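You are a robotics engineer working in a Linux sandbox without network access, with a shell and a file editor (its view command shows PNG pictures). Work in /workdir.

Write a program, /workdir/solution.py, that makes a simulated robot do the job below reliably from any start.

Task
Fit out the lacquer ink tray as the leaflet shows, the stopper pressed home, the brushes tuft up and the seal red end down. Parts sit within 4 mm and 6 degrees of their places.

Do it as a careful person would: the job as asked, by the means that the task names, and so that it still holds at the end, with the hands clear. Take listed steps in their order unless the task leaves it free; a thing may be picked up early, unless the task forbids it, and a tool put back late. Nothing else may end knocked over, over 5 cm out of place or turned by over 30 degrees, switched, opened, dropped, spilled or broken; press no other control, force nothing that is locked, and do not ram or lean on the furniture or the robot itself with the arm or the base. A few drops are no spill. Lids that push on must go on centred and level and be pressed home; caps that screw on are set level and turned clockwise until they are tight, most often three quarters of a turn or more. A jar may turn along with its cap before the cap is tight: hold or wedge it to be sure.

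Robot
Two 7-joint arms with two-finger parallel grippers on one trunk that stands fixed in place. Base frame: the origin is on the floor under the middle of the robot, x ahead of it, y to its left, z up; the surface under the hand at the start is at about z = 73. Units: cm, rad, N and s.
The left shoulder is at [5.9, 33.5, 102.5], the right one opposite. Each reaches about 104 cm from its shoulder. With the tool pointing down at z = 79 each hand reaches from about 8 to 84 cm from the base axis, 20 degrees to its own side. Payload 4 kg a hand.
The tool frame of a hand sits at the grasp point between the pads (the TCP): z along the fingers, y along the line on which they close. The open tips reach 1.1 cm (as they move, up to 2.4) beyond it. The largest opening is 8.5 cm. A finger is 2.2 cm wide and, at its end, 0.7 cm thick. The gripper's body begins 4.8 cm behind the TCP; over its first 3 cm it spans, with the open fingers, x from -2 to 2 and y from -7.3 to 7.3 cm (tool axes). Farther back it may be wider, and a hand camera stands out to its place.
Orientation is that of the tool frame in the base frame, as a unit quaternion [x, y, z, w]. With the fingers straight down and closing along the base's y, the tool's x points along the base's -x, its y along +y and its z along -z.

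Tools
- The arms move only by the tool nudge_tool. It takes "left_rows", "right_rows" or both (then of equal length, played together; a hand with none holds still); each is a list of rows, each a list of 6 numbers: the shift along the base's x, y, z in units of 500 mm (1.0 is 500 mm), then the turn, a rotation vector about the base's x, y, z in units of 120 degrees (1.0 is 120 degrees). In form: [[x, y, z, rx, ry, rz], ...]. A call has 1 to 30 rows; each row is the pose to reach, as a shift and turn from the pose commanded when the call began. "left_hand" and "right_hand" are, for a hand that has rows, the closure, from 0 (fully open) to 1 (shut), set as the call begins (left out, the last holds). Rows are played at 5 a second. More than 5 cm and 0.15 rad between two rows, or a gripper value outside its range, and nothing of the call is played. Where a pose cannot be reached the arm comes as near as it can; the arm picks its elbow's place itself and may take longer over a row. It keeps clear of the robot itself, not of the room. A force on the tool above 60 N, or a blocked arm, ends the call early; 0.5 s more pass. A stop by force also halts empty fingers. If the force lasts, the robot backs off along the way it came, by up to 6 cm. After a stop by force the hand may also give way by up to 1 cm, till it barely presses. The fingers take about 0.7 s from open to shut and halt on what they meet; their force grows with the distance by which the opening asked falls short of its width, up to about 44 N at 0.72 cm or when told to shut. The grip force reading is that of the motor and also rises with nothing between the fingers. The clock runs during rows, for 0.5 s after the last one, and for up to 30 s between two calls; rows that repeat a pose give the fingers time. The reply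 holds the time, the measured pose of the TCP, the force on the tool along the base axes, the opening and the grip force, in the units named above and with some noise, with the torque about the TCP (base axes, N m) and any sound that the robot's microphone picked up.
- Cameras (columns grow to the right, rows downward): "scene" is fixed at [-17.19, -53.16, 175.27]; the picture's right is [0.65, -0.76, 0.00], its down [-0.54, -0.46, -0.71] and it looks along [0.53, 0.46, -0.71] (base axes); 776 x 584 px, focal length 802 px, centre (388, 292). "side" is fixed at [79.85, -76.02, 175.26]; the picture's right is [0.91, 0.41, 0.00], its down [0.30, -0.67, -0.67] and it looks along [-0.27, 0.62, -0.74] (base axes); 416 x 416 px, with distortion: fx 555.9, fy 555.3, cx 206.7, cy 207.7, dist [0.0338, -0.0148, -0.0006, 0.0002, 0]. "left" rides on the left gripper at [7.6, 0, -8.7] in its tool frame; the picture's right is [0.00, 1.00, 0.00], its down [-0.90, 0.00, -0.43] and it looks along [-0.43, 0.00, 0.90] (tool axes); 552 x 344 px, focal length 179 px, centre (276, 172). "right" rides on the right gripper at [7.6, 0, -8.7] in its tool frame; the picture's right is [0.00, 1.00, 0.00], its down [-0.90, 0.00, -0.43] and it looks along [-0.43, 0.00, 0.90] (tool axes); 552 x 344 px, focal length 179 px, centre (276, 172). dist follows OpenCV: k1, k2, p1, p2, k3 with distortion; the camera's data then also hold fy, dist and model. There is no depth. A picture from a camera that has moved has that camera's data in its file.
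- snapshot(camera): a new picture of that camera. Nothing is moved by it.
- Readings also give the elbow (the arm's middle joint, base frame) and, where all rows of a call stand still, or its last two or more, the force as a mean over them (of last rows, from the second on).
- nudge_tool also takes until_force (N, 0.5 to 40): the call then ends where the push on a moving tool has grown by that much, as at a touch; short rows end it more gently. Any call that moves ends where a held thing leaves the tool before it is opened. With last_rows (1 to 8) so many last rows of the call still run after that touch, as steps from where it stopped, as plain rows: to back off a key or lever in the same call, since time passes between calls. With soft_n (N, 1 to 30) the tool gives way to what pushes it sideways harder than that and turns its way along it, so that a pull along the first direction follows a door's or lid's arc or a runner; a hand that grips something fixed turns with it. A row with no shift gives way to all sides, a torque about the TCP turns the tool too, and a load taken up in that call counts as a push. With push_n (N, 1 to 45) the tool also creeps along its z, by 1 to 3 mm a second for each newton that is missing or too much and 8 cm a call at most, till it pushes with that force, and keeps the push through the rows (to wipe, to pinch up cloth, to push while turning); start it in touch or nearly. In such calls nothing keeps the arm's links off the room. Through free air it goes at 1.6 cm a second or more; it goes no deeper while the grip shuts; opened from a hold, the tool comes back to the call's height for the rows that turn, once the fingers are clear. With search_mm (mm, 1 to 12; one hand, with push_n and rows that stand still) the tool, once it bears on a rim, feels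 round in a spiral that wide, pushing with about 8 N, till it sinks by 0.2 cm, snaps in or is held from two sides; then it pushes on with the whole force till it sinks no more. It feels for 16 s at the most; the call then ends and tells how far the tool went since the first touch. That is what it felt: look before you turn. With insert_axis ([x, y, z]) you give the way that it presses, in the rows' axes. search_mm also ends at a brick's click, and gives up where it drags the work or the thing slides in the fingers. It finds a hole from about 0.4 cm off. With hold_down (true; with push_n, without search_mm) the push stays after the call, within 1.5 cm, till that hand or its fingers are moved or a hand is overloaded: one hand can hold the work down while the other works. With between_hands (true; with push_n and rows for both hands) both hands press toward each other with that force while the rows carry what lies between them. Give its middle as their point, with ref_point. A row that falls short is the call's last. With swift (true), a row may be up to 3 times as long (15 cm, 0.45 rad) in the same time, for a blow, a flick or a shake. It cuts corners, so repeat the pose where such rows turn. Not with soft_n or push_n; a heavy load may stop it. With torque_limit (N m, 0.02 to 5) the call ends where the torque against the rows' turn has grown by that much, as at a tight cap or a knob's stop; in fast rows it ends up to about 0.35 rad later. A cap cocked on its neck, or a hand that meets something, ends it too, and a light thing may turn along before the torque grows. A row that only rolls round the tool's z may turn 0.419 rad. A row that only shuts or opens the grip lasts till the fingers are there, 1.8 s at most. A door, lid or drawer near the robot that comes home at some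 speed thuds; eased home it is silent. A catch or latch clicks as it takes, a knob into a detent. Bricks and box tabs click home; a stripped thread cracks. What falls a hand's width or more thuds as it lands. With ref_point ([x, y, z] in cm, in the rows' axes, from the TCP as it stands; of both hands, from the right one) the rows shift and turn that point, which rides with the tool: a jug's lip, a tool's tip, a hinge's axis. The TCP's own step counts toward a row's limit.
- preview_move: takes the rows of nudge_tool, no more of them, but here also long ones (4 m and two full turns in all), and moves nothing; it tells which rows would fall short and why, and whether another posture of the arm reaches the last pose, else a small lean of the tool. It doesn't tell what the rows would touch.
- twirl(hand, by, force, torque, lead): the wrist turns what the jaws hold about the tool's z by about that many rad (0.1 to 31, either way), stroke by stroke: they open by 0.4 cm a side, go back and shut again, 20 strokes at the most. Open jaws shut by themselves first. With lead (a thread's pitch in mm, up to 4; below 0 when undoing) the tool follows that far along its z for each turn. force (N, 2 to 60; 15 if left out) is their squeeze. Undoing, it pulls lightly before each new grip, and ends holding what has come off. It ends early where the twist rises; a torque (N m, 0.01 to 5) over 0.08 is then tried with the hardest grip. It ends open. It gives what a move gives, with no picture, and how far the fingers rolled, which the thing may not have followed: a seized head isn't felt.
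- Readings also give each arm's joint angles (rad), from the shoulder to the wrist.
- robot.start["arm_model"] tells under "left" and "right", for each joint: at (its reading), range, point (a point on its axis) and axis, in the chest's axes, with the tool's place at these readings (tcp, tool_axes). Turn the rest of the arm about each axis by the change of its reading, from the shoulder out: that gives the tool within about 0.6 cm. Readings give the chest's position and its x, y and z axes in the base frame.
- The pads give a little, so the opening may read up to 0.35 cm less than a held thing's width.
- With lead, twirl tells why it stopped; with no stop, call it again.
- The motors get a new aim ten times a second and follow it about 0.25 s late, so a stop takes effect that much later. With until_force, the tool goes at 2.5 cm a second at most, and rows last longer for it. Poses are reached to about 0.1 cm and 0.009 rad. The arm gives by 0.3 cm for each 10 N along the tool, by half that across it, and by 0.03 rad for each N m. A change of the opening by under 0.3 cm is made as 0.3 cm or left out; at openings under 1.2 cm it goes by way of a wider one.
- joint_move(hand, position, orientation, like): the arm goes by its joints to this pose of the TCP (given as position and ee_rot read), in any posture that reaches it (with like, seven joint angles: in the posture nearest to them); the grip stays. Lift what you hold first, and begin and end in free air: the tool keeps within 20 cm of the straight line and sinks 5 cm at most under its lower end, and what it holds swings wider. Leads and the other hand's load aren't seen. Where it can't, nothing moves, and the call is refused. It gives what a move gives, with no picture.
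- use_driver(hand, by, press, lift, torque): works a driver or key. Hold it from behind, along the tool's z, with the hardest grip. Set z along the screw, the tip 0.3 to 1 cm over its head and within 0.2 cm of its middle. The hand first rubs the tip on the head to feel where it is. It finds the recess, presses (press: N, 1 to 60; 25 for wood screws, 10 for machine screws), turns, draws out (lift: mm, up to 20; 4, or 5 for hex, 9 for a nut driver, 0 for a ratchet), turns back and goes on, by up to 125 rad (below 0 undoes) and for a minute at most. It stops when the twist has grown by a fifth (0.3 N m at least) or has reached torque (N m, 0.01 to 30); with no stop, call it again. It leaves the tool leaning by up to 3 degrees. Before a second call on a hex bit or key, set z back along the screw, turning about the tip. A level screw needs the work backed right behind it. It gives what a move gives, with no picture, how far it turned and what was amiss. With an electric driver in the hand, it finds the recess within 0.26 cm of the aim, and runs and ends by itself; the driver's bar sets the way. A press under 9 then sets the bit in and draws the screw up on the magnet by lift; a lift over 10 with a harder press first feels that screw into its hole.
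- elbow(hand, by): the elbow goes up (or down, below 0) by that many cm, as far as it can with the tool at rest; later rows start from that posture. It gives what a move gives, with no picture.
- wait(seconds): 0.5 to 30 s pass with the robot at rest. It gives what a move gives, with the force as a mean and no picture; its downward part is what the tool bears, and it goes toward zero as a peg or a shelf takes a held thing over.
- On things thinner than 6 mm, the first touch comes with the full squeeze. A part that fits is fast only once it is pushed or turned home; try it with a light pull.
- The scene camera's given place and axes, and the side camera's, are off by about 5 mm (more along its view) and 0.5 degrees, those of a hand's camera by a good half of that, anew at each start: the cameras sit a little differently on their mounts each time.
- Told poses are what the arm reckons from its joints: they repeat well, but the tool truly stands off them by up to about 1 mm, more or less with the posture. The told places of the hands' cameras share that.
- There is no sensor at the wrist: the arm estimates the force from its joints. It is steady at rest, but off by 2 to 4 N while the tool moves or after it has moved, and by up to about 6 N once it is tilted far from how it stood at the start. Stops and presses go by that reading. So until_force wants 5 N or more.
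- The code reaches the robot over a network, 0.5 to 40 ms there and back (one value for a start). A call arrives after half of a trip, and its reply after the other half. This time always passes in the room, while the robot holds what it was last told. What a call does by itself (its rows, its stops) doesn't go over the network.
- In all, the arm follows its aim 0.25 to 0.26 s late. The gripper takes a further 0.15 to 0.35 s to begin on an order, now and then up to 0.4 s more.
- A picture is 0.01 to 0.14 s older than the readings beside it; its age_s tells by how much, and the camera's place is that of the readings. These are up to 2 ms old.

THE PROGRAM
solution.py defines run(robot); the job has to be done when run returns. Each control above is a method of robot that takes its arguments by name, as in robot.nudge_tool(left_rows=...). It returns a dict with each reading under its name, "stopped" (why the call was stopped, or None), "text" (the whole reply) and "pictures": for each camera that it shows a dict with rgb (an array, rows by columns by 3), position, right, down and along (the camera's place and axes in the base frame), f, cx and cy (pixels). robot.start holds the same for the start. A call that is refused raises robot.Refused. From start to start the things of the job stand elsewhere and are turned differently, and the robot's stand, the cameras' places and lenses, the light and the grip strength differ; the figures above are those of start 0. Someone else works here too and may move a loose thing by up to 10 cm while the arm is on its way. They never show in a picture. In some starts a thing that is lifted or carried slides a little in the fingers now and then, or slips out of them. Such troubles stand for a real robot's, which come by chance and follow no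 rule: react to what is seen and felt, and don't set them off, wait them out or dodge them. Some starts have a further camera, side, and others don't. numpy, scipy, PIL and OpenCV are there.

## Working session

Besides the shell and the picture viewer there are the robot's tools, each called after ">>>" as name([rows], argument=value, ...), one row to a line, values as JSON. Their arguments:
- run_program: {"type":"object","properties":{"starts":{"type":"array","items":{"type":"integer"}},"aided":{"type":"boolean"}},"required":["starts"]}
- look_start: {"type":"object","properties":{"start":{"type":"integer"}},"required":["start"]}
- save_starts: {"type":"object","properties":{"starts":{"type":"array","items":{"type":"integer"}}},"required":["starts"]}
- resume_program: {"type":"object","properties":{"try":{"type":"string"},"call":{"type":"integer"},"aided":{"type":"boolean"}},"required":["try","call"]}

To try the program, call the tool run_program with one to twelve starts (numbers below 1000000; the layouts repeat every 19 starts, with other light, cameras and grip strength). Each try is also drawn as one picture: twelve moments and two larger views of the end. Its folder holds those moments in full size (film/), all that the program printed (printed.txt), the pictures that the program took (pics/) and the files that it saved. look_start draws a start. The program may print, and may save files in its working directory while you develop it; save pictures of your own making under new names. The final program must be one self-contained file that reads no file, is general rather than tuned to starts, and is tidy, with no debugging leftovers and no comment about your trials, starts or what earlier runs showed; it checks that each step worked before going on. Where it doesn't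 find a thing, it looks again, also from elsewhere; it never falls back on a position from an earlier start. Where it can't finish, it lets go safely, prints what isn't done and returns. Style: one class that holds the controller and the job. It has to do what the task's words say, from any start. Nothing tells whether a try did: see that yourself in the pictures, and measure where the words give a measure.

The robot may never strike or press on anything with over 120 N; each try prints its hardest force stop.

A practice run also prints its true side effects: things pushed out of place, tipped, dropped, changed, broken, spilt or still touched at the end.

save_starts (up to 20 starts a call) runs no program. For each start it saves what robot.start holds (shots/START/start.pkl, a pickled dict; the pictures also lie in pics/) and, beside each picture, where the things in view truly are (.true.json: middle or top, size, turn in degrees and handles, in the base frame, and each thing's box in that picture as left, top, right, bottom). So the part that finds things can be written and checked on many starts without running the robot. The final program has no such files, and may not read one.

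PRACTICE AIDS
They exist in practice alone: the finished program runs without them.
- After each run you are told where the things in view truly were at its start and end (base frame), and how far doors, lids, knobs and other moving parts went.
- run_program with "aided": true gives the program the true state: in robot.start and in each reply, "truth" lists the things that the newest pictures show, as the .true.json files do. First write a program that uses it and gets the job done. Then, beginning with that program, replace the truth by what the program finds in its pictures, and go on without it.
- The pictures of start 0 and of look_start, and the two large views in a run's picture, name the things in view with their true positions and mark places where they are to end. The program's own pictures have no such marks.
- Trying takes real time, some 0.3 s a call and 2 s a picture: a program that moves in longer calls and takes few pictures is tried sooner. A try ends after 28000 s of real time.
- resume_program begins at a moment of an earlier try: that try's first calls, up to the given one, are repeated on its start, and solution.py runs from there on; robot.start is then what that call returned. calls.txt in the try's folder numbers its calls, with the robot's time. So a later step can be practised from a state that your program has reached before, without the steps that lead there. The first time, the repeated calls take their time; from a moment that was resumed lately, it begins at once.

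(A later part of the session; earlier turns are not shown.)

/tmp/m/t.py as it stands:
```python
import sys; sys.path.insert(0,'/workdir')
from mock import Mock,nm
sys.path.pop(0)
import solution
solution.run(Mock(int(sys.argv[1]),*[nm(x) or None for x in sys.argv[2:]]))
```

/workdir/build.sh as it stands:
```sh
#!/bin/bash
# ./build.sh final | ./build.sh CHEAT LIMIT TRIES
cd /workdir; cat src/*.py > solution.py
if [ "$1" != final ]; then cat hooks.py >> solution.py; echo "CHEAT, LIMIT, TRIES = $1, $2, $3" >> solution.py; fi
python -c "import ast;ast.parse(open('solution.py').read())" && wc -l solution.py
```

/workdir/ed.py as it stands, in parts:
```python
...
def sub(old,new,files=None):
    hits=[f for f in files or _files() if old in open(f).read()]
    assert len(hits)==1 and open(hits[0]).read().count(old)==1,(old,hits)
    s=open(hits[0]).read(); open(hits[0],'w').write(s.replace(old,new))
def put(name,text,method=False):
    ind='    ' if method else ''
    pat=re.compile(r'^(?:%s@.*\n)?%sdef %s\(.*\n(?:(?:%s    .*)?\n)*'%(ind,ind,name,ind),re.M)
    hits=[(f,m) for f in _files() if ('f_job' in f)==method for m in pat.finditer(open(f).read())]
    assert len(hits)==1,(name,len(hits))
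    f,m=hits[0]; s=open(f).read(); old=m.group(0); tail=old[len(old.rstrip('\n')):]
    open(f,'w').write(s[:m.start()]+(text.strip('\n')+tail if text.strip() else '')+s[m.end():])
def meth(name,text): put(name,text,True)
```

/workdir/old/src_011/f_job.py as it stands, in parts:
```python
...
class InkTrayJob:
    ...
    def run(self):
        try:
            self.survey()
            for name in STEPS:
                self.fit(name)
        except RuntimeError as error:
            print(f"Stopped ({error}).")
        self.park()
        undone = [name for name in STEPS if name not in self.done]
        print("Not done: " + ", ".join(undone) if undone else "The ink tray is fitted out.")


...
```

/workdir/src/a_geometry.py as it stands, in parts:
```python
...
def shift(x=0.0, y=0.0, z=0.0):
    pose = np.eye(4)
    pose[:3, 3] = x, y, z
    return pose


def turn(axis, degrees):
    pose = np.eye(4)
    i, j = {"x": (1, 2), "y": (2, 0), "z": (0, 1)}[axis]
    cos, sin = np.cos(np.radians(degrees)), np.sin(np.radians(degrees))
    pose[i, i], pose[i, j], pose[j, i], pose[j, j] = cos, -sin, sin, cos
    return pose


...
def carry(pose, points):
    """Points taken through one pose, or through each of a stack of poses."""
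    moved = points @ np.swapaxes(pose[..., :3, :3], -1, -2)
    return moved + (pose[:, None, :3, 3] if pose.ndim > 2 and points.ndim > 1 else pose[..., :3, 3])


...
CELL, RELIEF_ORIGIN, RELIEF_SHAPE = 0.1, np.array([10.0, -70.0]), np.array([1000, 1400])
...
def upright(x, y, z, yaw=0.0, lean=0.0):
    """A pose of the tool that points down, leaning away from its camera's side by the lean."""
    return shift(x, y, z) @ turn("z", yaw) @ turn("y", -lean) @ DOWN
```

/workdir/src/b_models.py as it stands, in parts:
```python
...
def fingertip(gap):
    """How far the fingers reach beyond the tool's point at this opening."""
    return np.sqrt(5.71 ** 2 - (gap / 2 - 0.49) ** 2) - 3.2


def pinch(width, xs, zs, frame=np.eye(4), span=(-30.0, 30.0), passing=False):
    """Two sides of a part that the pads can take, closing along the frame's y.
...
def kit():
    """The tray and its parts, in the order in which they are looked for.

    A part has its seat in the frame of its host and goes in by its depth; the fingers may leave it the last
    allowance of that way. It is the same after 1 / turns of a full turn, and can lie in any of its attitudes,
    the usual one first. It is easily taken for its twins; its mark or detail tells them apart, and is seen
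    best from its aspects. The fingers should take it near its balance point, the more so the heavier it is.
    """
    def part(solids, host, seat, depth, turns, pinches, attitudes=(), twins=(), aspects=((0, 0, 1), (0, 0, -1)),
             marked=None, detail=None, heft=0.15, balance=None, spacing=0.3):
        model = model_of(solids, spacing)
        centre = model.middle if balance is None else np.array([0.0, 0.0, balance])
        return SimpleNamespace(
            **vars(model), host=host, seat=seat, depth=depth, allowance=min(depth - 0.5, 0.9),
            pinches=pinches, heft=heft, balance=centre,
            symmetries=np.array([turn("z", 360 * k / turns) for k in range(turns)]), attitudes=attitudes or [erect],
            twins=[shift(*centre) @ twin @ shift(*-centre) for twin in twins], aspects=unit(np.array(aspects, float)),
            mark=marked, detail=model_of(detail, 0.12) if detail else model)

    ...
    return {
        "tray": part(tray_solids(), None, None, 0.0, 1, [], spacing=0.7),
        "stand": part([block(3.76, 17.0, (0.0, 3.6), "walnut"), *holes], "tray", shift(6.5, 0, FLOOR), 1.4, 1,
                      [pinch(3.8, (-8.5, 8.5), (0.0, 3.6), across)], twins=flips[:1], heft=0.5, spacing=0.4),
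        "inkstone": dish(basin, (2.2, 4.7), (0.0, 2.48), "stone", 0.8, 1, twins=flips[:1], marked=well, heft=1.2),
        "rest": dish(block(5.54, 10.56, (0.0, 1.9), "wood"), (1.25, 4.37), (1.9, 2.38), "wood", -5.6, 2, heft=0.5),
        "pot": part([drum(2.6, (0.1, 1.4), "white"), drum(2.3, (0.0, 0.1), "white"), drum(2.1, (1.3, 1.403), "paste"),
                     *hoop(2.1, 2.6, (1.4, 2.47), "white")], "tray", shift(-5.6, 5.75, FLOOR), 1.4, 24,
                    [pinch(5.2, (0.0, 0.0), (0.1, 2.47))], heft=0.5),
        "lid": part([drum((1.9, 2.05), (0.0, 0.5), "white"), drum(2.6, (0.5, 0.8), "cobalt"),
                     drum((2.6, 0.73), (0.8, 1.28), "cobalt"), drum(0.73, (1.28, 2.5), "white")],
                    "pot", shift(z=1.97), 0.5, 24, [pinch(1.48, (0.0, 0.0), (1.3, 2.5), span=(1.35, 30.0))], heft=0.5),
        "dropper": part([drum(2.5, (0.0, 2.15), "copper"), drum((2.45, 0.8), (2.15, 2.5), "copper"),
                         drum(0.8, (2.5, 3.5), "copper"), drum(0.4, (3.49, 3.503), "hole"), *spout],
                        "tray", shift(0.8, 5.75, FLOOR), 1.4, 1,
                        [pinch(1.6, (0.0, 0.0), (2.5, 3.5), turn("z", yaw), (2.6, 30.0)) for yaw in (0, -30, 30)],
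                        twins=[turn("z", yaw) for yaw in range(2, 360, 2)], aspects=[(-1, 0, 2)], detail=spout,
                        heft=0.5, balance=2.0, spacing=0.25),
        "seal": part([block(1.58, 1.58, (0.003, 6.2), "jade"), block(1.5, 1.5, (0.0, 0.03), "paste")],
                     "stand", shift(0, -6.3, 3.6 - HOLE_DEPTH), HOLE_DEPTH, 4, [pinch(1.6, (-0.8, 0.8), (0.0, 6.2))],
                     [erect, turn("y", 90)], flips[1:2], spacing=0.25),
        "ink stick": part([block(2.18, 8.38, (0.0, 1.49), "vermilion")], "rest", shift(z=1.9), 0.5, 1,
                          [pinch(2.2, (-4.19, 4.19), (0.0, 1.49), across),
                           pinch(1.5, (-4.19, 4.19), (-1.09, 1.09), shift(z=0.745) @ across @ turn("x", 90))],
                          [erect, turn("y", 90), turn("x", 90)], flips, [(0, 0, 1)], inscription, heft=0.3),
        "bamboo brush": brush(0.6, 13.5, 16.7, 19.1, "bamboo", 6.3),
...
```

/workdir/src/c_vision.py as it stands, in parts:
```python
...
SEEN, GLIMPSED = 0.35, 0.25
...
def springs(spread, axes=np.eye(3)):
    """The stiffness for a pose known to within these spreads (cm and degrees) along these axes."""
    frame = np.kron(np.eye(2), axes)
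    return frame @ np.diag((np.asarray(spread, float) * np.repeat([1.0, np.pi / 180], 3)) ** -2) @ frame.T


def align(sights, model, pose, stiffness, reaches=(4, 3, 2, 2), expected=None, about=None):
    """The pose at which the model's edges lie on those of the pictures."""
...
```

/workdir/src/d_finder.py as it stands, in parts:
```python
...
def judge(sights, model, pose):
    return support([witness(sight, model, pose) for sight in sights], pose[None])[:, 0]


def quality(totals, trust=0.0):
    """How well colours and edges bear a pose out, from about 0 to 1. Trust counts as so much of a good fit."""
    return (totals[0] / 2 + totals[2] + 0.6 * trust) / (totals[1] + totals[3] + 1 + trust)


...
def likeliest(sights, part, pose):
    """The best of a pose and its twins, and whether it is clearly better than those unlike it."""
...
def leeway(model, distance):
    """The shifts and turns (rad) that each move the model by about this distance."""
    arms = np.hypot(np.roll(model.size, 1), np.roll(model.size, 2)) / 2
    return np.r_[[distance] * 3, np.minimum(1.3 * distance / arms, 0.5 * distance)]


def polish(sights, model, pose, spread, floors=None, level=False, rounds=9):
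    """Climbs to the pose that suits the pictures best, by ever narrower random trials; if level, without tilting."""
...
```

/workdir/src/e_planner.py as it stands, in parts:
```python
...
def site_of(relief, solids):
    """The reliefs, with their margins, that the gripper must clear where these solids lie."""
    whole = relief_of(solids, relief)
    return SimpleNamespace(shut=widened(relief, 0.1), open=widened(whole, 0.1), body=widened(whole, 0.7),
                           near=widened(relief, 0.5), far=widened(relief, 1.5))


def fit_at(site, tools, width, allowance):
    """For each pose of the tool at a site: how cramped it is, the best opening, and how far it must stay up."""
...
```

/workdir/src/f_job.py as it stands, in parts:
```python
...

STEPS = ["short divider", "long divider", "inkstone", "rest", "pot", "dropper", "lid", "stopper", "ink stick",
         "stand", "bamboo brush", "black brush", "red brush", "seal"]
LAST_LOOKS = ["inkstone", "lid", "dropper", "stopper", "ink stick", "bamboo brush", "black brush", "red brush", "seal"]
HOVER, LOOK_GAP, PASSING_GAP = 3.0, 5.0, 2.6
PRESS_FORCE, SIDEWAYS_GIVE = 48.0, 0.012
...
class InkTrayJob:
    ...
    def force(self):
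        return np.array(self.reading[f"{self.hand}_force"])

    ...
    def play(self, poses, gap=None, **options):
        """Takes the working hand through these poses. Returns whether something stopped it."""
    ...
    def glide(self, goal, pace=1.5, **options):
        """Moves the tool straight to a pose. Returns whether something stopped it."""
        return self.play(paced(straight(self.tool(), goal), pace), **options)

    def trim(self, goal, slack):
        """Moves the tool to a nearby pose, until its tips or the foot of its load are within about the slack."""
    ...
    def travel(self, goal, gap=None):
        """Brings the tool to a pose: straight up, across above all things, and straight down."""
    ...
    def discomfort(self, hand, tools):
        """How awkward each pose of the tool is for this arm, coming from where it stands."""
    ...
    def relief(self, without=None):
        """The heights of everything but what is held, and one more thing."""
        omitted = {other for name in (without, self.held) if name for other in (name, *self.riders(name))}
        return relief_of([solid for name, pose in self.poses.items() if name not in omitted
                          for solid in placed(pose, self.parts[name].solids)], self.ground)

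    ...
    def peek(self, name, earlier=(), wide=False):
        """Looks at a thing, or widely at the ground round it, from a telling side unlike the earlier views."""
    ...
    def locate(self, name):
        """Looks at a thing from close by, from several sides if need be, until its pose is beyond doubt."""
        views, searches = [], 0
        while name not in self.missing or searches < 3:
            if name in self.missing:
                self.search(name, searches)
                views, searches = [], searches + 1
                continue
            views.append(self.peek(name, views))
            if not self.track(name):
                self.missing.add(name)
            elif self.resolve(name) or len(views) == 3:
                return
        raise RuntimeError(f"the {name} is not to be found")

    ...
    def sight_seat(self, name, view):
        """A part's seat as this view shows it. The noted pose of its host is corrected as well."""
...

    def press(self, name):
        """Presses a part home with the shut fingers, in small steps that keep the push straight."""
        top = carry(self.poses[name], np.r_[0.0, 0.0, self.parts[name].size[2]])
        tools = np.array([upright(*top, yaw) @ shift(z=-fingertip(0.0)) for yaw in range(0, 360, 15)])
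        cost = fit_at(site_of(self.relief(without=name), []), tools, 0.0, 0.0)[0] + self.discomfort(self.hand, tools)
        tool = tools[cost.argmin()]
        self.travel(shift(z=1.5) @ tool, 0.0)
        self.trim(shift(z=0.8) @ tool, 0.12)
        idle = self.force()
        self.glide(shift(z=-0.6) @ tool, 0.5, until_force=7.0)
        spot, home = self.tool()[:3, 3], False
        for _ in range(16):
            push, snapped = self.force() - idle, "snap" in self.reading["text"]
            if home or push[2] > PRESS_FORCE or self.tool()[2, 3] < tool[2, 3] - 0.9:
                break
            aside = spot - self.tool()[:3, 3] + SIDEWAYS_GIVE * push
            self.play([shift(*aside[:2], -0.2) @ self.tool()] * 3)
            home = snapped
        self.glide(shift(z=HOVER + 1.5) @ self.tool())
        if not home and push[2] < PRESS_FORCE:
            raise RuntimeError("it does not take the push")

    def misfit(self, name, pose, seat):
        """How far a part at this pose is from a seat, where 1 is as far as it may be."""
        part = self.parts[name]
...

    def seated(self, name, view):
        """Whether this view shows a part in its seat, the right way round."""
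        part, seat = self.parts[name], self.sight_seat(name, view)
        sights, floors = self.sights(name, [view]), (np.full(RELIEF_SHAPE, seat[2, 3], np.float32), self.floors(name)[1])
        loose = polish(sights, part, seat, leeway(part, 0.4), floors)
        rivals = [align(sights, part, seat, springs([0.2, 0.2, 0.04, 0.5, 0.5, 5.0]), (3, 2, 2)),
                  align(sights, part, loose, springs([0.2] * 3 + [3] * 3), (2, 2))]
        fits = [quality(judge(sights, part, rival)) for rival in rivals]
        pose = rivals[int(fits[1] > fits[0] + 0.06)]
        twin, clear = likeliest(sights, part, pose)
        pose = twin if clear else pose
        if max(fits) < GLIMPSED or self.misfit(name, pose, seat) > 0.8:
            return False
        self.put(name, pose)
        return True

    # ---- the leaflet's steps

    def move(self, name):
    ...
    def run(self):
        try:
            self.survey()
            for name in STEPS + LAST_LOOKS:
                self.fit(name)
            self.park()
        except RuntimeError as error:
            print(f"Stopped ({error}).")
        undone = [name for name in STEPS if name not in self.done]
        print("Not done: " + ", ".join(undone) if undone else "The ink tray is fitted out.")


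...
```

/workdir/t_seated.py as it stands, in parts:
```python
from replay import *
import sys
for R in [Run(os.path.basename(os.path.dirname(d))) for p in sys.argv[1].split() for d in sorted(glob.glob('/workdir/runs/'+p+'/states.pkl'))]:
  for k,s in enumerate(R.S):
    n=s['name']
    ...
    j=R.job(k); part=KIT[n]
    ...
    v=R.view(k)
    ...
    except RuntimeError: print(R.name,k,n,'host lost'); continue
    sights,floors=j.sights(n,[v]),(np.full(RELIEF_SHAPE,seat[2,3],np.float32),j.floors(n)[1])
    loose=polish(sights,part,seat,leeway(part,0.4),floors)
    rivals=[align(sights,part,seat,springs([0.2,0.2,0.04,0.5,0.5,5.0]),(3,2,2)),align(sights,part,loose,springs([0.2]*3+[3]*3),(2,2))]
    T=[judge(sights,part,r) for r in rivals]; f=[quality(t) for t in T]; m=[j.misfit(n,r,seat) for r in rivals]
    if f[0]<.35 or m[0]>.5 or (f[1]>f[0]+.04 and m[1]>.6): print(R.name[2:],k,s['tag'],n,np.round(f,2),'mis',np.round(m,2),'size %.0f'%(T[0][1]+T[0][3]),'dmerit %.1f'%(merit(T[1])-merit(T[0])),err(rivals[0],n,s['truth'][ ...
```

```bash
cd /workdir; cat ed.py; cat src/e_planner.py; grep -n "dropper" runs/011_start20/log.txt | cut -c1-140 | head -12
```

```text
"""Edits on the sources: put(name, text) replaces a function or method, sub(old, new) replaces text."""
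import glob,re
def _files(): return sorted(glob.glob('/workdir/src/*.py'))
def sub(old,new,files=None):
    hits=[f for f in files or _files() if old in open(f).read()]
    assert len(hits)==1 and open(hits[0]).read().count(old)==1,(old,hits)
    s=open(hits[0]).read(); open(hits[0],'w').write(s.replace(old,new))
def put(name,text,method=False):
    ind='    ' if method else ''
    pat=re.compile(r'^(?:%s@.*\n)?%sdef %s\(.*\n(?:(?:%s    .*)?\n)*'%(ind,ind,name,ind),re.M)
    hits=[(f,m) for f in _files() if ('f_job' in f)==method for m in pat.finditer(open(f).read())]
    assert len(hits)==1,(name,len(hits))
    f,m=hits[0]; s=open(f).read(); old=m.group(0); tail=old[len(old.rstrip('\n')):]
    open(f,'w').write(s[:m.start()]+(text.strip('\n')+tail if text.strip() else '')+s[m.end():])
def meth(name,text): put(name,text,True)


# ----------------------------------------------------------------------------------- planning

MAX_LEAN, FULL_GAP = 65.0, 8.52
CAMERA_PLACE = np.array([7.6, 0.0, -10.0])
ROW_UNITS = np.repeat([50.0, np.radians(120)], 3)


@functools.lru_cache(maxsize=None)
def gripper_points(gap):
    """Points on the pads' ends, on the whole fingers, and on the body of the gripper."""
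    solids = gripper_solids(gap)
    pads = np.vstack([solid.corners for solid in solids[:2]])
    fingers = [solid.corners for solid in solids[:8]] + [edge_points([solid], 0.5).points for solid in solids[:6]]
    fingers += [edge_points([solid], 0.9).points for solid in solids[6:8]]
    body = [solid.corners for solid in solids[8:]] + [face_points(solids[6:], 1.3).points]
    body = np.vstack(body)
    return np.float32(pads[pads[:, 2] > 0]), np.float32(np.vstack(fingers)), np.float32(body[body[:, 2] < -4.7])


def grasps_of(part, pinch):
    """Poses of the tool in the part's frame, by direction and by place, and how insecure each hold is."""
    low, high = np.array([(pinch.xs[k], 0.0, pinch.zs[k]) for k in (0, 1)])
    xs, zs = (np.linspace(a - 1.05, b + 1.05, 2 * round((b - a + 2.1) / 0.3) + 1) if b - a < 4
              else np.linspace(a, b, 17) for a, b in (pinch.xs, pinch.zs))
    places = np.array([(x, 0.0, z) for x in xs for z in zs])
    flips = (0, 180) if len(part.symmetries) % 2 else (0,)
    turns = np.array([turn("y", pitch) @ turn("z", flip) for pitch in range(0, 360, 15) for flip in flips])
    tools = rigid(np.c_[places, 0 * places]) @ turns[:, None] @ shift(z=1.1 - fingertip(pinch.width))
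    contacts = np.clip(places, low, high)
    x, _, z = np.moveaxis((contacts - places) @ turns[:, :3, :3], -1, 0)
    bite = np.min([1.1 - abs(x), 1.1 - z, (1.8 - abs(x) - z) / np.sqrt(2)], 0)
    cost = 0.6 / np.maximum(bite, 0.1) ** 2 + part.heft * np.linalg.norm(carry(pinch.frame, contacts) - part.balance, axis=1)
    pad = tools[..., 2, :] @ np.c_[gripper_solids(pinch.width)[0].corners, np.ones(12)].T
    cost[(bite < 0.3) | (pad.min(-1) < pinch.span[0]) | (pad.max(-1) > pinch.span[1])] = np.inf
    clarity = (unit(carry(pinch.frame @ turns, CAMERA_PLACE)) @ part.aspects.T).max(1)
    cost += 2.0 * (clarity.max() - clarity)[:, None]
    return pinch.frame @ tools, cost


def site_of(relief, solids):
    """The reliefs, with their margins, that the gripper must clear where these solids lie."""
    whole = relief_of(solids, relief)
    return SimpleNamespace(shut=widened(relief, 0.1), open=widened(whole, 0.1), body=widened(whole, 0.7),
                           near=widened(relief, 0.5), far=widened(relief, 1.5))


def fit_at(site, tools, width, allowance):
    """For each pose of the tool at a site: how cramped it is, the best opening, and how far it must stay up."""
    tools, options = np.float32(tools), []
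    shut = carry(tools, gripper_points(width)[1])
    for slack, cost in ((1.6, 0.0), (0.7, 0.6)):
        gap = float(np.clip(width + slack, 1.4, FULL_GAP))
        fingers, body = (carry(tools, points) for points in gripper_points(gap)[1:])
        drop = np.max([0.12 - headroom(site.shut, shut), 0.12 - headroom(site.open, fingers),
                       0.6 - headroom(site.body, body), np.zeros(len(tools))], 0)
        cost += (0.8 * (headroom(site.near, fingers) + drop < 0) + 0.8 * (headroom(site.far, body) + drop < 1.2)
                 + 0.5 * (drop > 0) + 2.5 * drop)
        options.append([np.where(drop > allowance, np.inf, cost), np.full(len(tools), gap), drop])
    return np.where(options[0][0] <= options[1][0], *options)


def cheapest(own, ends, examine, limit):
    """The row of least cost and its best column at each end, or None if it costs more than the limit.

    The tables of the ends hold lower bounds; examine(end, rows, columns) gives what is still to be added.
    """
    checked = [np.zeros(table.shape, bool) for table in ends]
    for batch in itertools.count(20, 10):
        totals = own + sum(table.min(1) for table in ends)
        rows = np.argsort(totals)[:batch]
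        rows = rows[totals[rows] < limit]
        if not len(rows):
            return None
        columns = [table[rows].argmin(1) for table in ends]
        fresh = [~marks[rows, picks] for marks, picks in zip(checked, columns)]
        if not any(flags[0] for flags in fresh):
            return totals[rows[0]], rows[0], [picks[0] for picks in columns]
        for end, flags in enumerate(fresh):
            if flags.any():
                index = rows[flags], columns[end][flags]
                ends[end][index] += examine(end, *index)
                checked[end][index] = True


def straight(start, end):
    """Closely spaced poses from one to another."""
    return stepped(start, np.linspace(0, 1, 400)[:, None] * difference(start, end))


def sweeps(start, end, home):
    """The ways from one pose to another, each with how much of a detour it is.

    They turn either way round: as the tool leans, or upright in between, or also drawn toward a home place.
    """
    shares = np.linspace(0, 1, 400)[:, None]
    relative = Rotation.from_matrix(end[:3, :3] @ start[:3, :3].T)
    yaw = 2 * np.arctan2(*relative.as_quat(canonical=True)[2:])
    swing = (Rotation.from_rotvec([0, 0, -yaw]) * relative).as_rotvec()
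    shifts, bulge = shares * (end - start)[:3, 3], np.clip(4 * np.minimum(shares, 1 - shares), 0, 1)
    for total in (yaw, yaw - np.copysign(2 * np.pi, yaw)):
        turns = Rotation.from_rotvec(shares * (0, 0, total)) * Rotation.from_rotvec(shares * swing)
        axes = turns.apply(start[:3, 2])
        righting = unit(np.cross(axes, (0, 0, -1))) * np.arccos(np.clip(-axes[:, 2:], -1, 1))
        for righted, drawn in ((0, 0.0), (0, 0.4), (1, 0.0), (1, 0.4)):
            steps = np.c_[shifts + drawn * bulge * (home - start[:3, 3] - shifts) * (1, 1, 0),
                          (Rotation.from_rotvec(righted * bulge * righting) * turns).as_rotvec()]
            yield stepped(start, steps), righted, drawn + 0.05 * abs(total)


def paced(poses, pace):
    """Rows along closely spaced poses, at most the pace apart, and closer at both ends."""
    turns = Rotation.from_matrix(poses[:, :3, :3])
    lengths = np.maximum(np.linalg.norm(np.diff(poses[:, :3, 3], axis=0), axis=1) / pace,
                         (turns[1:] * turns[:-1].inv()).magnitude() / 0.12).cumsum()
    middles = np.arange(int(lengths[-1] + 3) if lengths[-1] > 0.5 else 1) + 0.5
    marks = np.minimum(np.minimum(middles, middles[::-1]) / 2, 1).cumsum()
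    return list(poses[1:][np.searchsorted(lengths, lengths[-1] * marks[:-1] / marks[-1])]) + [poses[-1]]
45:   46 find dropper 10 q 0.65 err [ 0.16 -0.    0.05] yaw -12.0 tilt 0.0/0
189:  218 === attempt dropper
193:  226   track dropper True [0.64 0.65 0.65 0.64] err [ 0.07 -0.13  0.09] yaw -0.7 tilt 0.0/0
194:  226   resolve dropper True err [ 0.07 -0.13  0.09] yaw -0.7 tilt 0.0/0
197:  236   track dropper False [0.7  0.59 0.52 0.7 ] err [ 0.07 -0.13  0.09] yaw -0.7 tilt 0.0/0
198:  236 !! search dropper
203:  245 find dropper 2 q 0.59 err [-0.09 -0.07  0.51] yaw -128.3 tilt 3.9/0
206:  250   track dropper True [0.62 0.57 0.6  0.62] err [ 0.   -0.28  0.07] yaw -136.8 tilt 0.0/0
207:  250   resolve dropper True err [ 0.05 -0.16  0.08] yaw 4.2 tilt 0.0/0
210:  260   track dropper False [0.7  0.59 0.47 0.7 ] err [ 0.05 -0.16  0.08] yaw 4.2 tilt 0.0/0
211:  260 !! search dropper
216:  268 find dropper 2 q 0.59 err [-0.06 -0.17  0.43] yaw -127.9 tilt 3.5/0
```

```bash
cd /workdir; cat > /tmp/e.py <<'E'
from ed import *
sub('''[pinch(1.6, (0.0, 0.0), (2.5, 3.5), turn("z", yaw), (2.6, 30.0)) for yaw in (0, -30, 30)],''',
    '''[pinch(1.5, (0.0, 0.0), (2.5, 3.5), turn("z", yaw), (2.6, 30.0)) for yaw in (-22.5, 22.5)],''')
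sub('''heft=0.5, balance=2.0, spacing=0.25),''','''heft=0.5, balance=2.0, play=0.4, spacing=0.25),''')
sub('''[pinch(5.2, (0.0, 0.0), (0.1, 2.47))], heft=0.5),''','''[pinch(5.2, (0.0, 0.0), (0.1, 2.47))], heft=0.5, play=0.3),''')
sub('''marked=None, detail=None, heft=0.15, balance=None, spacing=0.3):''','''marked=None, detail=None, heft=0.15, balance=None, play=0.08, spacing=0.3):''')
sub('''pinches=pinches, heft=heft, balance=centre,''','''play=play, pinches=pinches, heft=heft, balance=centre,''')
sub('''    A part has its seat in the frame of its host and goes in by its depth; the fingers may leave it the last
    allowance of that way. It is''','''    A part has its seat in the frame of its host and goes in by its depth, with some play; the fingers may leave
    it the last allowance of that way. It is''')
meth('press','''
    def press(self, name):
        """Presses a part home with the shut fingers in small steps that keep the push straight, then eases off."""
        top = carry(self.poses[name], np.r_[0.0, 0.0, self.parts[name].size[2]])
        tools = np.array([upright(*top, yaw) @ shift(z=-fingertip(0.0)) for yaw in range(0, 360, 15)])
        cost = fit_at(site_of(self.relief(without=name), []), tools, 0.0, 0.0)[0] + self.discomfort(self.hand, tools)
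        tool = tools[cost.argmin()]
        self.travel(shift(z=1.5) @ tool, 0.0)
        self.trim(shift(z=0.8) @ tool, 0.12)
        idle = self.force()
        self.glide(shift(z=-0.6) @ tool, 0.5, until_force=7.0)
        spot, way, home = self.tool()[:3, 3], np.zeros(3), False
        for _ in range(18):
            push, snapped = self.force() - idle, "snap" in self.reading["text"]
            if home or push[2] > PRESS_FORCE or self.tool()[2, 3] < tool[2, 3] - 0.9:
                break
            step = np.r_[(spot - self.tool()[:3, 3] + SIDEWAYS_GIVE * push)[:2], -0.2]
            self.play([shift(*step) @ self.tool()] * 3)
            way, home = way + step, snapped
        self.glide(shift(*-way + (0.0, 0.0, 0.3)) @ self.tool(), 0.2)
        self.glide(shift(z=HOVER + 1.0) @ self.tool())
        if not home and push[2] < PRESS_FORCE:
            raise RuntimeError("it does not take the push")
''')
meth('seated','''
    def seated(self, name, view):
        """Whether this view shows a part in its seat, the right way round."""
        part, seat = self.parts[name], self.sight_seat(name, view)
        sights, floors = self.sights(name, [view]), (np.full(RELIEF_SHAPE, seat[2, 3], np.float32), self.floors(name)[1])
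        snug = polish(sights, part, seat, np.array([part.play, part.play, 0.001, 0.001, 0.001, 0.001]) / 2, rounds=6)
        loose = polish(sights, part, seat, leeway(part, 0.4), floors)
        rivals = [align(sights, part, snug, springs([part.play, part.play, 0.04, 0.3, 0.3, 2.0]), (3, 2, 2)),
                  align(sights, part, loose, springs([0.2] * 3 + [3] * 3), (2, 2))]
        fits = [quality(judge(sights, part, rival)) for rival in rivals]
        pose = rivals[int(fits[1] > fits[0] + 0.15)]
        twin, clear = likeliest(sights, part, pose)
        pose = twin if clear else pose
        if max(fits) < GLIMPSED or self.misfit(name, pose, seat) > 0.8:
            return False
        self.put(name, pose)
        return True
''')
sub('''views.append(self.peek(name, views))''','''views.append(self.peek(name, views or self.views[-1:]))''')
sub('''STEPS = ["short divider", "long divider", "inkstone", "rest", "pot", "dropper", "lid", "stopper", "ink stick",
         "stand", "bamboo brush", "black brush", "red brush", "seal"]
LAST_LOOKS = ["inkstone", "lid", "dropper", "stopper", "ink stick", "bamboo brush", "black brush", "red brush", "seal"]''',
'''# The leaflet's order. A name that comes again stands for a second look at that part.
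STEPS = ["short divider", "long divider", "inkstone", "rest", "pot", "dropper", "lid", "stopper", "dropper",
         "ink stick", "stand", "bamboo brush", "black brush", "red brush", "seal",
         "inkstone", "lid", "dropper", "stopper", "ink stick", "bamboo brush", "black brush", "red brush", "seal"]''')
sub('for name in STEPS + LAST_LOOKS:','for name in STEPS:')
sub('undone = [name for name in STEPS if name not in self.done]','undone = [name for name in dict.fromkeys(STEPS) if name not in self.done]')
sub('''    sights,floors=j.sights(n,[v]),(np.full(RELIEF_SHAPE,seat[2,3],np.float32),j.floors(n)[1])''','''    sights,floors=j.sights(n,[v]),(np.full(RELIEF_SHAPE,seat[2,3],np.float32),j.floors(n)[1])
    snug = polish(sights, part, seat, np.array([part.play, part.play, 0.001, 0.001, 0.001, 0.001]) / 2, rounds=6)''',['t_seated.py'])
sub('''align(sights,part,seat,springs([0.2,0.2,0.04,0.5,0.5,5.0]),(3,2,2))''','''align(sights,part,snug,springs([part.play,part.play,0.04,0.3,0.3,2.0]),(3,2,2))''',['t_seated.py'])
sub('''if f[0]<.35 or m[0]>.5 or (f[1]>f[0]+.04 and m[1]>.6):''','''tw,cl=likeliest(sights,part,rivals[0]); m.append(j.misfit(n,tw,seat)*cl)
    if f[0]<.35 or m[0]>.5 or m[2]>.5 or (f[1]>f[0]+.1 and m[1]>.6):''',['t_seated.py'])
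E
./py /tmp/e.py; ./build.sh False 1300 5; cat dev.py | head -20; (./py t_seated.py '013* 012*' > /tmp/o1 2>&1 &) ; ./py t_seated.py '011* 010*' > /tmp/o2 2>&1; sleep 5; cat /tmp/o1 /tmp/o2
```

```text
1977 solution.py
import pickle,time,sys,glob,os
os.environ.setdefault('OMP_NUM_THREADS','1'); os.environ.setdefault('OPENBLAS_NUM_THREADS','1')
from truth import SHORT,load as load_truth
from mont import mont
for f in sorted(glob.glob('/workdir/src/*.py')): exec(compile(open(f).read(),f,'exec'))
cv2.setNumThreads(1)
np.set_printoptions(precision=2,suppress=True,linewidth=200)
NAME={'short':'short divider','long':'long divider','stone':'inkstone','stick':'ink stick','bamboo':'bamboo brush','black':'black brush','red':'red brush','ink tray':'tray'}
def nm(n): n=SHORT.get(n,n); return NAME.get(n,n)
def toolpose(r,h):
    T=shift(*r[h+'_position']); T[:3,:3]=Rotation.from_quat(r[h+'_ee_rot']).as_matrix(); return T
def mkview(v,k=0):
    w=view_of(v['pic']); w.rgb=v['pic']['rgb']; w.hand=v['cam']; w.tag=v['tag']; w.number=k
    w.tool=toolpose(v['read'],w.hand); w.gap=v['read'][w.hand+'_finger_gap']; w.truth={nm(t['name']):t for t in v['truth'] or []}; w.read=v['read']
    return w
def load_raw(run): return pickle.load(open(f'/workdir/runs/{run}/views.pkl','rb'))
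def load_views(run): return [mkview(v,k) for k,v in enumerate(load_raw(run)['views'])]
def tpose(t): return shift(t['centre'][0],t['centre'][1],t['foot_top_z'][0])@turn('z',t['yaw'])
def overlay(w,items,box=None,s=4,gain=0.7,pad=12):
    P=[]
3_start20 87 move black brush [0.51 0.59] mis [0.58 2.74 0.58] size 40 dmerit 10.2 [ 0.06  0.03 -0.  ] y0.0 t0.2/0
3_start20 102 peek dropper [0.82 0.81] mis [1.1  1.41 0.  ] size 49 dmerit 1.5 [ 0.06 -0.03  0.1 ] y-0.3 t0.1/0
3_start20 103 peek dropper [0.83 0.81] mis [1.08 1.41 0.  ] size 47 dmerit 1.7 [ 0.06 -0.01  0.1 ] y-0.3 t0.1/0
3_start20 105 peek dropper [0.81 0.79] mis [1.1  1.51 1.1 ] size 46 dmerit 0.9 [ 0.03 -0.01  0.1 ] y-1.2 t0.1/0
3_start23 103 peek dropper [0.8  0.77] mis [0.87 0.69 0.  ] size 47 dmerit -0.2 [0.02 0.01 0.11] y-3.2 t0.1/0
3_start23 107 peek black brush [0.34 0.43] mis [0.32 2.67 0.32] size 39 dmerit 8.0 [-0.04  0.02 -0.  ] y0.0 t0.2/0
3_start23 108 peek black brush [0.35 0.36] mis [0.24 2.3  0.24] size 39 dmerit 0.5 [-0.15 -0.02  0.  ] y0.0 t0.2/0
3_start23 112 move black brush [0.46 0.58] mis [0.14 3.38 0.14] size 41 dmerit 8.0 [ 0.01 -0.1  -0.08] y0.0 t0.2/0
3_start23 113 peek black brush [0.3  0.32] mis [0.32 2.49 0.32] size 51 dmerit 1.7 [-0.03  0.03 -0.06] y0.0 t0.2/0
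3_start23 115 peek seal [0.73 0.74] mis [0.55 0.79 0.55] size 19 dmerit -0.1 [-0.01  0.02  0.01] y0.3 t0.0/0
3_start31 84 move black brush [0.6  0.54] mis [0.61 2.26 0.61] size 55 dmerit -9.4 [ 0.15  0.22 -0.08] y0.0 t0.3/0
1_start20 73 peek lid [0.87 0.89] mis [0.52 0.42 0.52] size 58 dmerit 2.4 [-0.02 -0.12  0.13] y0.0 t0.1/0
1_start21 52 peek lid [0.73 0.87] mis [0.24 0.61 0.24] size 53 dmerit 16.7 [0.08 0.1  0.08] y0.0 t0.0/0
1_start21 98 peek black brush [-0.13 -0.17] mis [0.82 8.98 0.82] size 55 dmerit 22.2 [-2.4   3.03  6.04] y0.0 t0.2/64
1_start23 111 peek stand [0.66 0.86] mis [0.4  2.69 0.4 ] size 176 dmerit 82.5 [-0.3  -0.17 -1.01] y-1.0 t0.1/7
```

```bash
cd /tmp/m && cp /workdir/solution.py . && timeout 500 python t.py 18 2>&1 | tail -8; rm -rf /tmp/seed; df -h /workdir | tail -1
```

```text
   MOCK unreachable row right [61.74  1.31 96.66]
The ink tray is fitted out.
5 events, t 567.9 cpu 138
/dev/vda        252G  2.5G   79G   3% /
```

>>> run_program(starts=[33,35,24,29,36,27], aided=true)

```text
start 33: the program ran to its end; ended at 1009 s after 556 calls; force stops 0; side effects: none; picture: runs/014_start33/film.png
truly, at the start (base frame, cm): short divider middle [60.0, 2.0, 74.6], turned -90.0 degrees; long divider middle [64.0, 2.0, 74.6], turned -90.0 degrees; purple inkstone middle [42.5, 18.5, 75.1], turned -90.0 degrees; ink stick rest middle [42.5, 28.0, 75.1], turned -90.0 degrees; vermilion ink stick middle [31.4, 29.0, 74.1], turned -7.0 degrees; copper water dropper middle [56.2, 23.4, 75.6], turned 54.0 degrees; seal paste pot middle [37.6, -32.4, 74.8], turned -101.0 degrees; blue porcelain lid middle [49.3, -29.8, 75.2], turned -169.0 degrees; walnut brush stand middle [42.3, -19.7, 75.7], turned -120.0 degrees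; bamboo writing brush middle [60.0, -15.0, 83.8], turned -90.0 degrees; black writing brush middle [60.0, -21.0, 83.0], turned -90.0 degrees; red writing brush middle [60.0, -27.0, 82.1], turned -90.0 degrees; green stone seal middle [64.2, -27.7, 77.0], turned 158.0 degrees; brass stopper middle [66.8, 33.7, 73.9], turned 9.0 degrees; lacquer ink tray middle [46.0, 2.0, 74.9], turned -90.0 degrees; ink kit board middle [50.0, 2.0, 75.0], turned -90.0 degrees
truly, at the end (base frame, cm): short divider middle [48.6, 4.4, 75.2], turned -90.0 degrees; long divider middle [46.1, 4.4, 75.2], turned 0.0 degrees; purple inkstone middle [42.8, 1.1, 75.7], turned -90.0 degrees; ink stick rest middle [42.9, 7.6, 75.7], turned -91.0 degrees; vermilion ink stick middle [42.9, 7.6, 77.1], turned -90.0 degrees; copper water dropper middle [51.8, 1.2, 76.2], turned -89.0 degrees; seal paste pot middle [51.8, 7.6, 75.7], turned -17.0 degrees; blue porcelain lid middle [51.7, 7.6, 77.7], turned -154.0 degrees; walnut brush stand middle [46.1, -4.4, 76.3], turned -90.0 degrees; bamboo writing brush middle [52.4, -4.5, 84.9], turned -136.0 degrees; black writing brush middle [48.2, -4.4, 84.1], turned -45.0 degrees; red writing brush middle [43.9, -4.4, 83.2], turned 93.0 degrees; green stone seal middle [39.7, -4.4, 78.5], turned -90.0 degrees; brass stopper middle [51.8, 1.3, 78.4], turned 78.0 degrees; striped cloth middle [51.5, 51.3, 75.7], its own corners [[61.4, 56.1, 74.8], [64.6, 51.6, 74.4], [42.5, 39.5, 73.0], [41.9, 56.4, 73.0]], 29% lying open
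The ink tray is fitted out.
21 events, t 1009.0 cpu 162

start 35: the program ran to its end; ended at 1301 s after 841 calls; force stops 0; side effects: ink paste lid is still touched; picture: runs/014_start35/film.png
truly, at the start (base frame, cm): short divider middle [61.4, -16.2, 74.6], turned -87.0 degrees; long divider middle [69.0, 2.0, 74.6], turned -90.0 degrees; purple inkstone middle [42.3, 17.9, 75.1], turned -75.0 degrees; ink stick rest middle [44.8, 31.3, 75.1], turned 148.0 degrees; vermilion ink stick middle [65.3, 16.5, 75.0], turned -37.0 degrees; copper water dropper middle [56.5, 31.0, 75.6], turned -90.0 degrees; seal paste pot middle [43.5, -20.5, 75.1], turned -90.0 degrees; blue porcelain lid middle [53.8, -27.8, 75.2], turned 138.0 degrees; walnut brush stand middle [50.0, -13.0, 75.7], turned -90.0 degrees; bamboo writing brush middle [65.0, -15.0, 83.8], turned -90.0 degrees; black writing brush middle [65.0, -21.0, 83.0], turned -90.0 degrees; red writing brush middle [65.0, -27.0, 82.1], turned -90.0 degrees; green stone seal middle [66.1, -35.0, 73.8], turned 179.0 degrees; brass stopper middle [54.9, 13.3, 74.6], turned -132.0 degrees; lacquer ink tray middle [51.0, 2.0, 74.9], turned -90.0 degrees; ink kit board middle [55.0, 2.0, 75.0], turned -90.0 degrees
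truly, at the end (base frame, cm): short divider middle [53.6, 3.2, 75.2], turned -90.0 degrees; long divider middle [51.1, 3.2, 75.7], turned -180.0 degrees; purple inkstone middle [47.9, 0.0, 75.7], turned -89.0 degrees; ink stick rest middle [47.7, 6.5, 75.7], turned 91.0 degrees; vermilion ink stick middle [47.6, 6.5, 77.1], turned -88.0 degrees; copper water dropper middle [56.9, -0.1, 76.2], turned -89.0 degrees; seal paste pot middle [57.1, 6.2, 75.7], turned -49.0 degrees; blue porcelain lid middle [57.2, 6.1, 77.7], turned 119.0 degrees; walnut brush stand middle [51.3, -5.6, 76.3], turned -90.0 degrees; bamboo writing brush middle [57.7, -5.5, 84.9], turned 122.0 degrees; black writing brush middle [53.4, -5.6, 84.1], turned -15.0 degrees; red writing brush middle [49.2, -5.6, 83.2], turned 90.0 degrees; green stone seal middle [45.0, -5.6, 78.5], turned -180.0 degrees; brass stopper middle [56.9, 0.1, 78.4], turned 65.0 degrees; ink kit board middle [55.0, 2.0, 75.0], turned -90.0 degrees; lacquer ink tray middle [51.1, 0.8, 74.9], turned -90.0 degrees
53 events, t 1300.7 cpu 248

start 24: the program ran to its end; ended at 736 s after 417 calls; force stops 0; side effects: none; picture: runs/014_start24/film.png
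truly, at the start (base frame, cm): short divider middle [77.4, 25.6, 74.4], turned -1.0 degrees; long divider middle [74.0, 2.0, 74.6], turned -90.0 degrees; purple inkstone middle [55.9, 19.9, 75.1], turned -75.0 degrees; ink stick rest middle [47.3, 31.5, 75.1], turned -137.0 degrees; vermilion ink stick middle [57.6, 32.6, 74.6], turned 160.0 degrees; copper water dropper middle [65.8, 29.4, 75.6], turned 71.0 degrees; seal paste pot middle [58.8, -31.6, 75.0], turned 147.0 degrees; blue porcelain lid middle [61.2, -18.0, 75.2], turned -138.0 degrees; walnut brush stand middle [56.5, -10.7, 75.7], turned -90.0 degrees; bamboo writing brush middle [70.0, -15.0, 83.8], turned -90.0 degrees; black writing brush middle [70.0, -21.0, 83.0], turned -90.0 degrees; red writing brush middle [70.0, -27.0, 82.1], turned -90.0 degrees; green stone seal middle [73.8, -29.5, 77.0], turned 112.0 degrees; brass stopper middle [69.7, 1.9, 74.6], turned -47.0 degrees; lacquer ink tray middle [56.0, 2.0, 74.9], turned -90.0 degrees; ink kit board middle [60.0, 2.0, 75.0], turned -90.0 degrees
truly, at the end (base frame, cm): short divider middle [58.6, 4.4, 75.2], turned -90.0 degrees; long divider middle [56.0, 4.4, 75.2], turned 0.0 degrees; purple inkstone middle [52.9, 1.2, 75.7], turned -90.0 degrees; ink stick rest middle [52.8, 7.6, 75.7], turned 91.0 degrees; vermilion ink stick middle [52.9, 7.6, 77.1], turned -89.0 degrees; copper water dropper middle [61.8, 1.1, 76.2], turned -89.0 degrees; seal paste pot middle [61.7, 7.6, 75.7], turned -169.0 degrees; blue porcelain lid middle [61.7, 7.7, 77.7], turned -124.0 degrees; walnut brush stand middle [56.1, -4.4, 76.3], turned -90.0 degrees; bamboo writing brush middle [62.4, -4.4, 84.9], turned 90.0 degrees; black writing brush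 middle [58.1, -4.3, 84.1], turned -60.0 degrees; red writing brush middle [54.0, -4.3, 83.2], turned 90.0 degrees; green stone seal middle [49.8, -4.4, 78.5], turned -180.0 degrees; brass stopper middle [61.8, 1.2, 78.4], turned 112.0 degrees; striped cloth middle [61.5, 51.3, 75.7], its own corners [[71.4, 56.1, 74.8], [74.6, 51.6, 74.4], [52.5, 39.5, 73.0], [51.9, 56.4, 73.0]], 29% lying open
The ink tray is fitted out.
4 events, t 736.2 cpu 129

start 29: the program ran to its end; ended at 702 s after 391 calls; force stops 0; side effects: none; picture: runs/014_start29/film.png
truly, at the start (base frame, cm): short divider middle [58.2, 6.5, 74.6], turned 91.0 degrees; long divider middle [64.0, 2.0, 74.6], turned -90.0 degrees; purple inkstone middle [38.1, 16.3, 75.1], turned -85.0 degrees; ink stick rest middle [43.0, 32.8, 75.1], turned 26.0 degrees; vermilion ink stick middle [52.6, 28.2, 74.6], turned -40.0 degrees; copper water dropper middle [33.3, 30.2, 75.5], turned 6.0 degrees; seal paste pot middle [35.2, -28.6, 75.1], turned -178.0 degrees; blue porcelain lid middle [50.8, -32.5, 74.8], turned 87.0 degrees; walnut brush stand middle [45.0, -13.0, 75.7], turned -90.0 degrees; bamboo writing brush middle [60.0, -15.0, 83.8], turned -90.0 degrees; black writing brush middle [60.0, -21.0, 83.0], turned -90.0 degrees; red writing brush middle [60.0, -27.0, 82.1], turned -90.0 degrees; green stone seal middle [57.6, -23.9, 77.0], turned 4.0 degrees; brass stopper middle [30.3, 23.4, 73.7], turned -122.0 degrees; lacquer ink tray middle [46.0, 2.0, 74.9], turned -90.0 degrees; ink kit board middle [50.0, 2.0, 75.0], turned -90.0 degrees
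truly, at the end (base frame, cm): short divider middle [48.5, 4.4, 75.2], turned 90.0 degrees; long divider middle [46.0, 4.4, 75.2], turned 0.0 degrees; purple inkstone middle [42.8, 1.2, 75.7], turned -90.0 degrees; ink stick rest middle [42.9, 7.5, 75.7], turned -90.0 degrees; vermilion ink stick middle [42.8, 7.5, 77.1], turned -90.0 degrees; copper water dropper middle [51.8, 1.1, 76.2], turned -89.0 degrees; seal paste pot middle [51.8, 7.6, 75.7], turned -118.0 degrees; blue porcelain lid middle [51.7, 7.6, 77.7], turned 162.0 degrees; walnut brush stand middle [46.0, -4.5, 76.3], turned -90.0 degrees; bamboo writing brush middle [52.4, -4.4, 84.9], turned -105.0 degrees; black writing brush middle [48.1, -4.4, 84.1], turned -45.0 degrees; red writing brush middle [43.9, -4.5, 83.2], turned -45.0 degrees; green stone seal middle [39.7, -4.5, 78.5], turned 90.0 degrees; brass stopper middle [51.8, 1.2, 78.4], turned 50.0 degrees; striped cloth middle [51.5, 51.3, 75.7], its own corners [[61.4, 56.1, 74.8], [64.6, 51.6, 74.5], [42.5, 39.5, 73.0], [41.9, 56.4, 73.0]], 29% lying open
The ink tray is fitted out.
1 events, t 701.6 cpu 124

start 36: the program ran to its end; ended at 761 s after 513 calls; force stops 0; side effects: none; picture: runs/014_start36/film.png
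truly, at the start (base frame, cm): short divider middle [64.8, 3.7, 74.6], turned -73.0 degrees; long divider middle [65.3, -20.6, 74.6], turned -87.0 degrees; purple inkstone middle [42.5, 3.5, 75.1], turned -90.0 degrees; ink stick rest middle [42.5, 13.0, 75.1], turned -90.0 degrees; vermilion ink stick middle [54.4, 6.2, 75.2], turned -111.0 degrees; copper water dropper middle [54.0, 13.9, 75.6], turned -90.0 degrees; seal paste pot middle [32.8, -39.2, 74.9], turned 73.0 degrees; blue porcelain lid middle [41.4, -36.8, 75.2], turned -78.0 degrees; walnut brush stand middle [47.2, -28.4, 75.7], turned 77.0 degrees; bamboo writing brush middle [60.0, -30.0, 83.8], turned -90.0 degrees; black writing brush middle [60.0, -36.0, 83.0], turned -90.0 degrees; red writing brush middle [60.0, -42.0, 82.1], turned -90.0 degrees; green stone seal middle [45.2, -47.9, 76.1], turned -6.0 degrees; brass stopper middle [59.4, 11.2, 74.6], turned -8.0 degrees; lacquer ink tray middle [46.0, -13.0, 74.9], turned -90.0 degrees; ink kit board middle [50.0, -13.0, 75.0], turned -90.0 degrees
truly, at the end (base frame, cm): short divider middle [48.7, -10.7, 75.2], turned -90.0 degrees; long divider middle [46.2, -10.7, 75.2], turned 0.0 degrees; purple inkstone middle [42.9, -13.8, 75.7], turned -90.0 degrees; ink stick rest middle [43.1, -7.6, 75.7], turned -90.0 degrees; vermilion ink stick middle [43.1, -7.6, 77.1], turned -90.0 degrees; copper water dropper middle [51.9, -13.9, 76.2], turned -90.0 degrees; seal paste pot middle [51.9, -7.4, 75.7], turned 86.0 degrees; blue porcelain lid middle [51.9, -7.4, 77.7], turned -38.0 degrees; walnut brush stand middle [46.0, -19.5, 76.3], turned -90.0 degrees; bamboo writing brush middle [52.2, -19.5, 84.9], turned -80.0 degrees; black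 writing brush middle [48.0, -19.4, 84.1], turned -54.0 degrees; red writing brush middle [43.9, -19.4, 83.2], turned -60.0 degrees; green stone seal middle [39.7, -19.4, 78.5], turned 1.0 degrees; brass stopper middle [51.9, -13.8, 78.4], turned 95.0 degrees; striped cloth middle [51.5, 36.3, 75.7], its own corners [[61.4, 41.1, 74.8], [64.6, 36.6, 74.4], [42.5, 24.5, 73.0], [41.9, 41.4, 73.0]], 29% lying open; cloth box middle [45.0, 71.5, 75.5], turned -90.0 degrees
The ink tray is fitted out.
7 events, t 761.4 cpu 133

start 27: the program ran to its end; ended at 832 s after 498 calls; force stops 0; side effects: none; picture: runs/014_start27/film.png
truly, at the start (base frame, cm): short divider middle [75.0, -8.0, 74.6], turned -90.0 degrees; long divider middle [79.0, -8.0, 74.6], turned -90.0 degrees; purple inkstone middle [57.5, 8.5, 75.1], turned -90.0 degrees; ink stick rest middle [53.8, 20.2, 75.1], turned -68.0 degrees; vermilion ink stick middle [76.7, 13.2, 75.0], turned 121.0 degrees; copper water dropper middle [71.5, 22.0, 75.6], turned 77.0 degrees; seal paste pot middle [66.4, -41.3, 75.1], turned 78.0 degrees; blue porcelain lid middle [54.8, -29.8, 75.2], turned -156.0 degrees; walnut brush stand middle [60.0, -23.0, 75.7], turned -90.0 degrees; bamboo writing brush middle [75.0, -25.0, 83.8], turned -90.0 degrees; black writing brush middle [75.0, -31.0, 83.0], turned -90.0 degrees; red writing brush middle [75.0, -37.0, 82.1], turned -90.0 degrees; green stone seal middle [51.3, -39.4, 77.0], turned -55.0 degrees; brass stopper middle [72.8, 5.6, 74.6], turned 58.0 degrees; lacquer ink tray middle [61.0, -8.0, 74.9], turned -90.0 degrees; ink kit board middle [65.0, -8.0, 75.0], turned -90.0 degrees
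truly, at the end (base frame, cm): short divider middle [63.6, -5.6, 75.2], turned -90.0 degrees; long divider middle [61.0, -5.7, 75.2], turned 0.0 degrees; purple inkstone middle [57.9, -8.9, 75.7], turned -90.0 degrees; ink stick rest middle [57.7, -2.4, 75.7], turned -89.0 degrees; vermilion ink stick middle [57.6, -2.5, 77.1], turned -88.0 degrees; copper water dropper middle [66.8, -8.8, 76.2], turned -91.0 degrees; seal paste pot middle [66.7, -2.3, 75.7], turned 121.0 degrees; blue porcelain lid middle [66.7, -2.3, 77.7], turned -141.0 degrees; walnut brush stand middle [61.0, -14.4, 76.3], turned -90.0 degrees; bamboo writing brush middle [67.3, -14.4, 84.9], turned -75.0 degrees; black writing brush middle [63.1, -14.4, 84.1], turned -75.0 degrees; red writing brush middle [58.9, -14.4, 83.2], turned -75.0 degrees; green stone seal middle [54.7, -14.4, 78.5], turned -90.0 degrees; brass stopper middle [66.8, -8.7, 78.5], turned 99.0 degrees; striped cloth middle [66.5, 41.3, 75.7], its own corners [[76.4, 46.1, 74.8], [79.6, 41.6, 74.4], [57.5, 29.5, 73.0], [56.9, 46.4, 73.0]], 29% lying open
Not done: stopper
17 events, t 832.0 cpu 132
```

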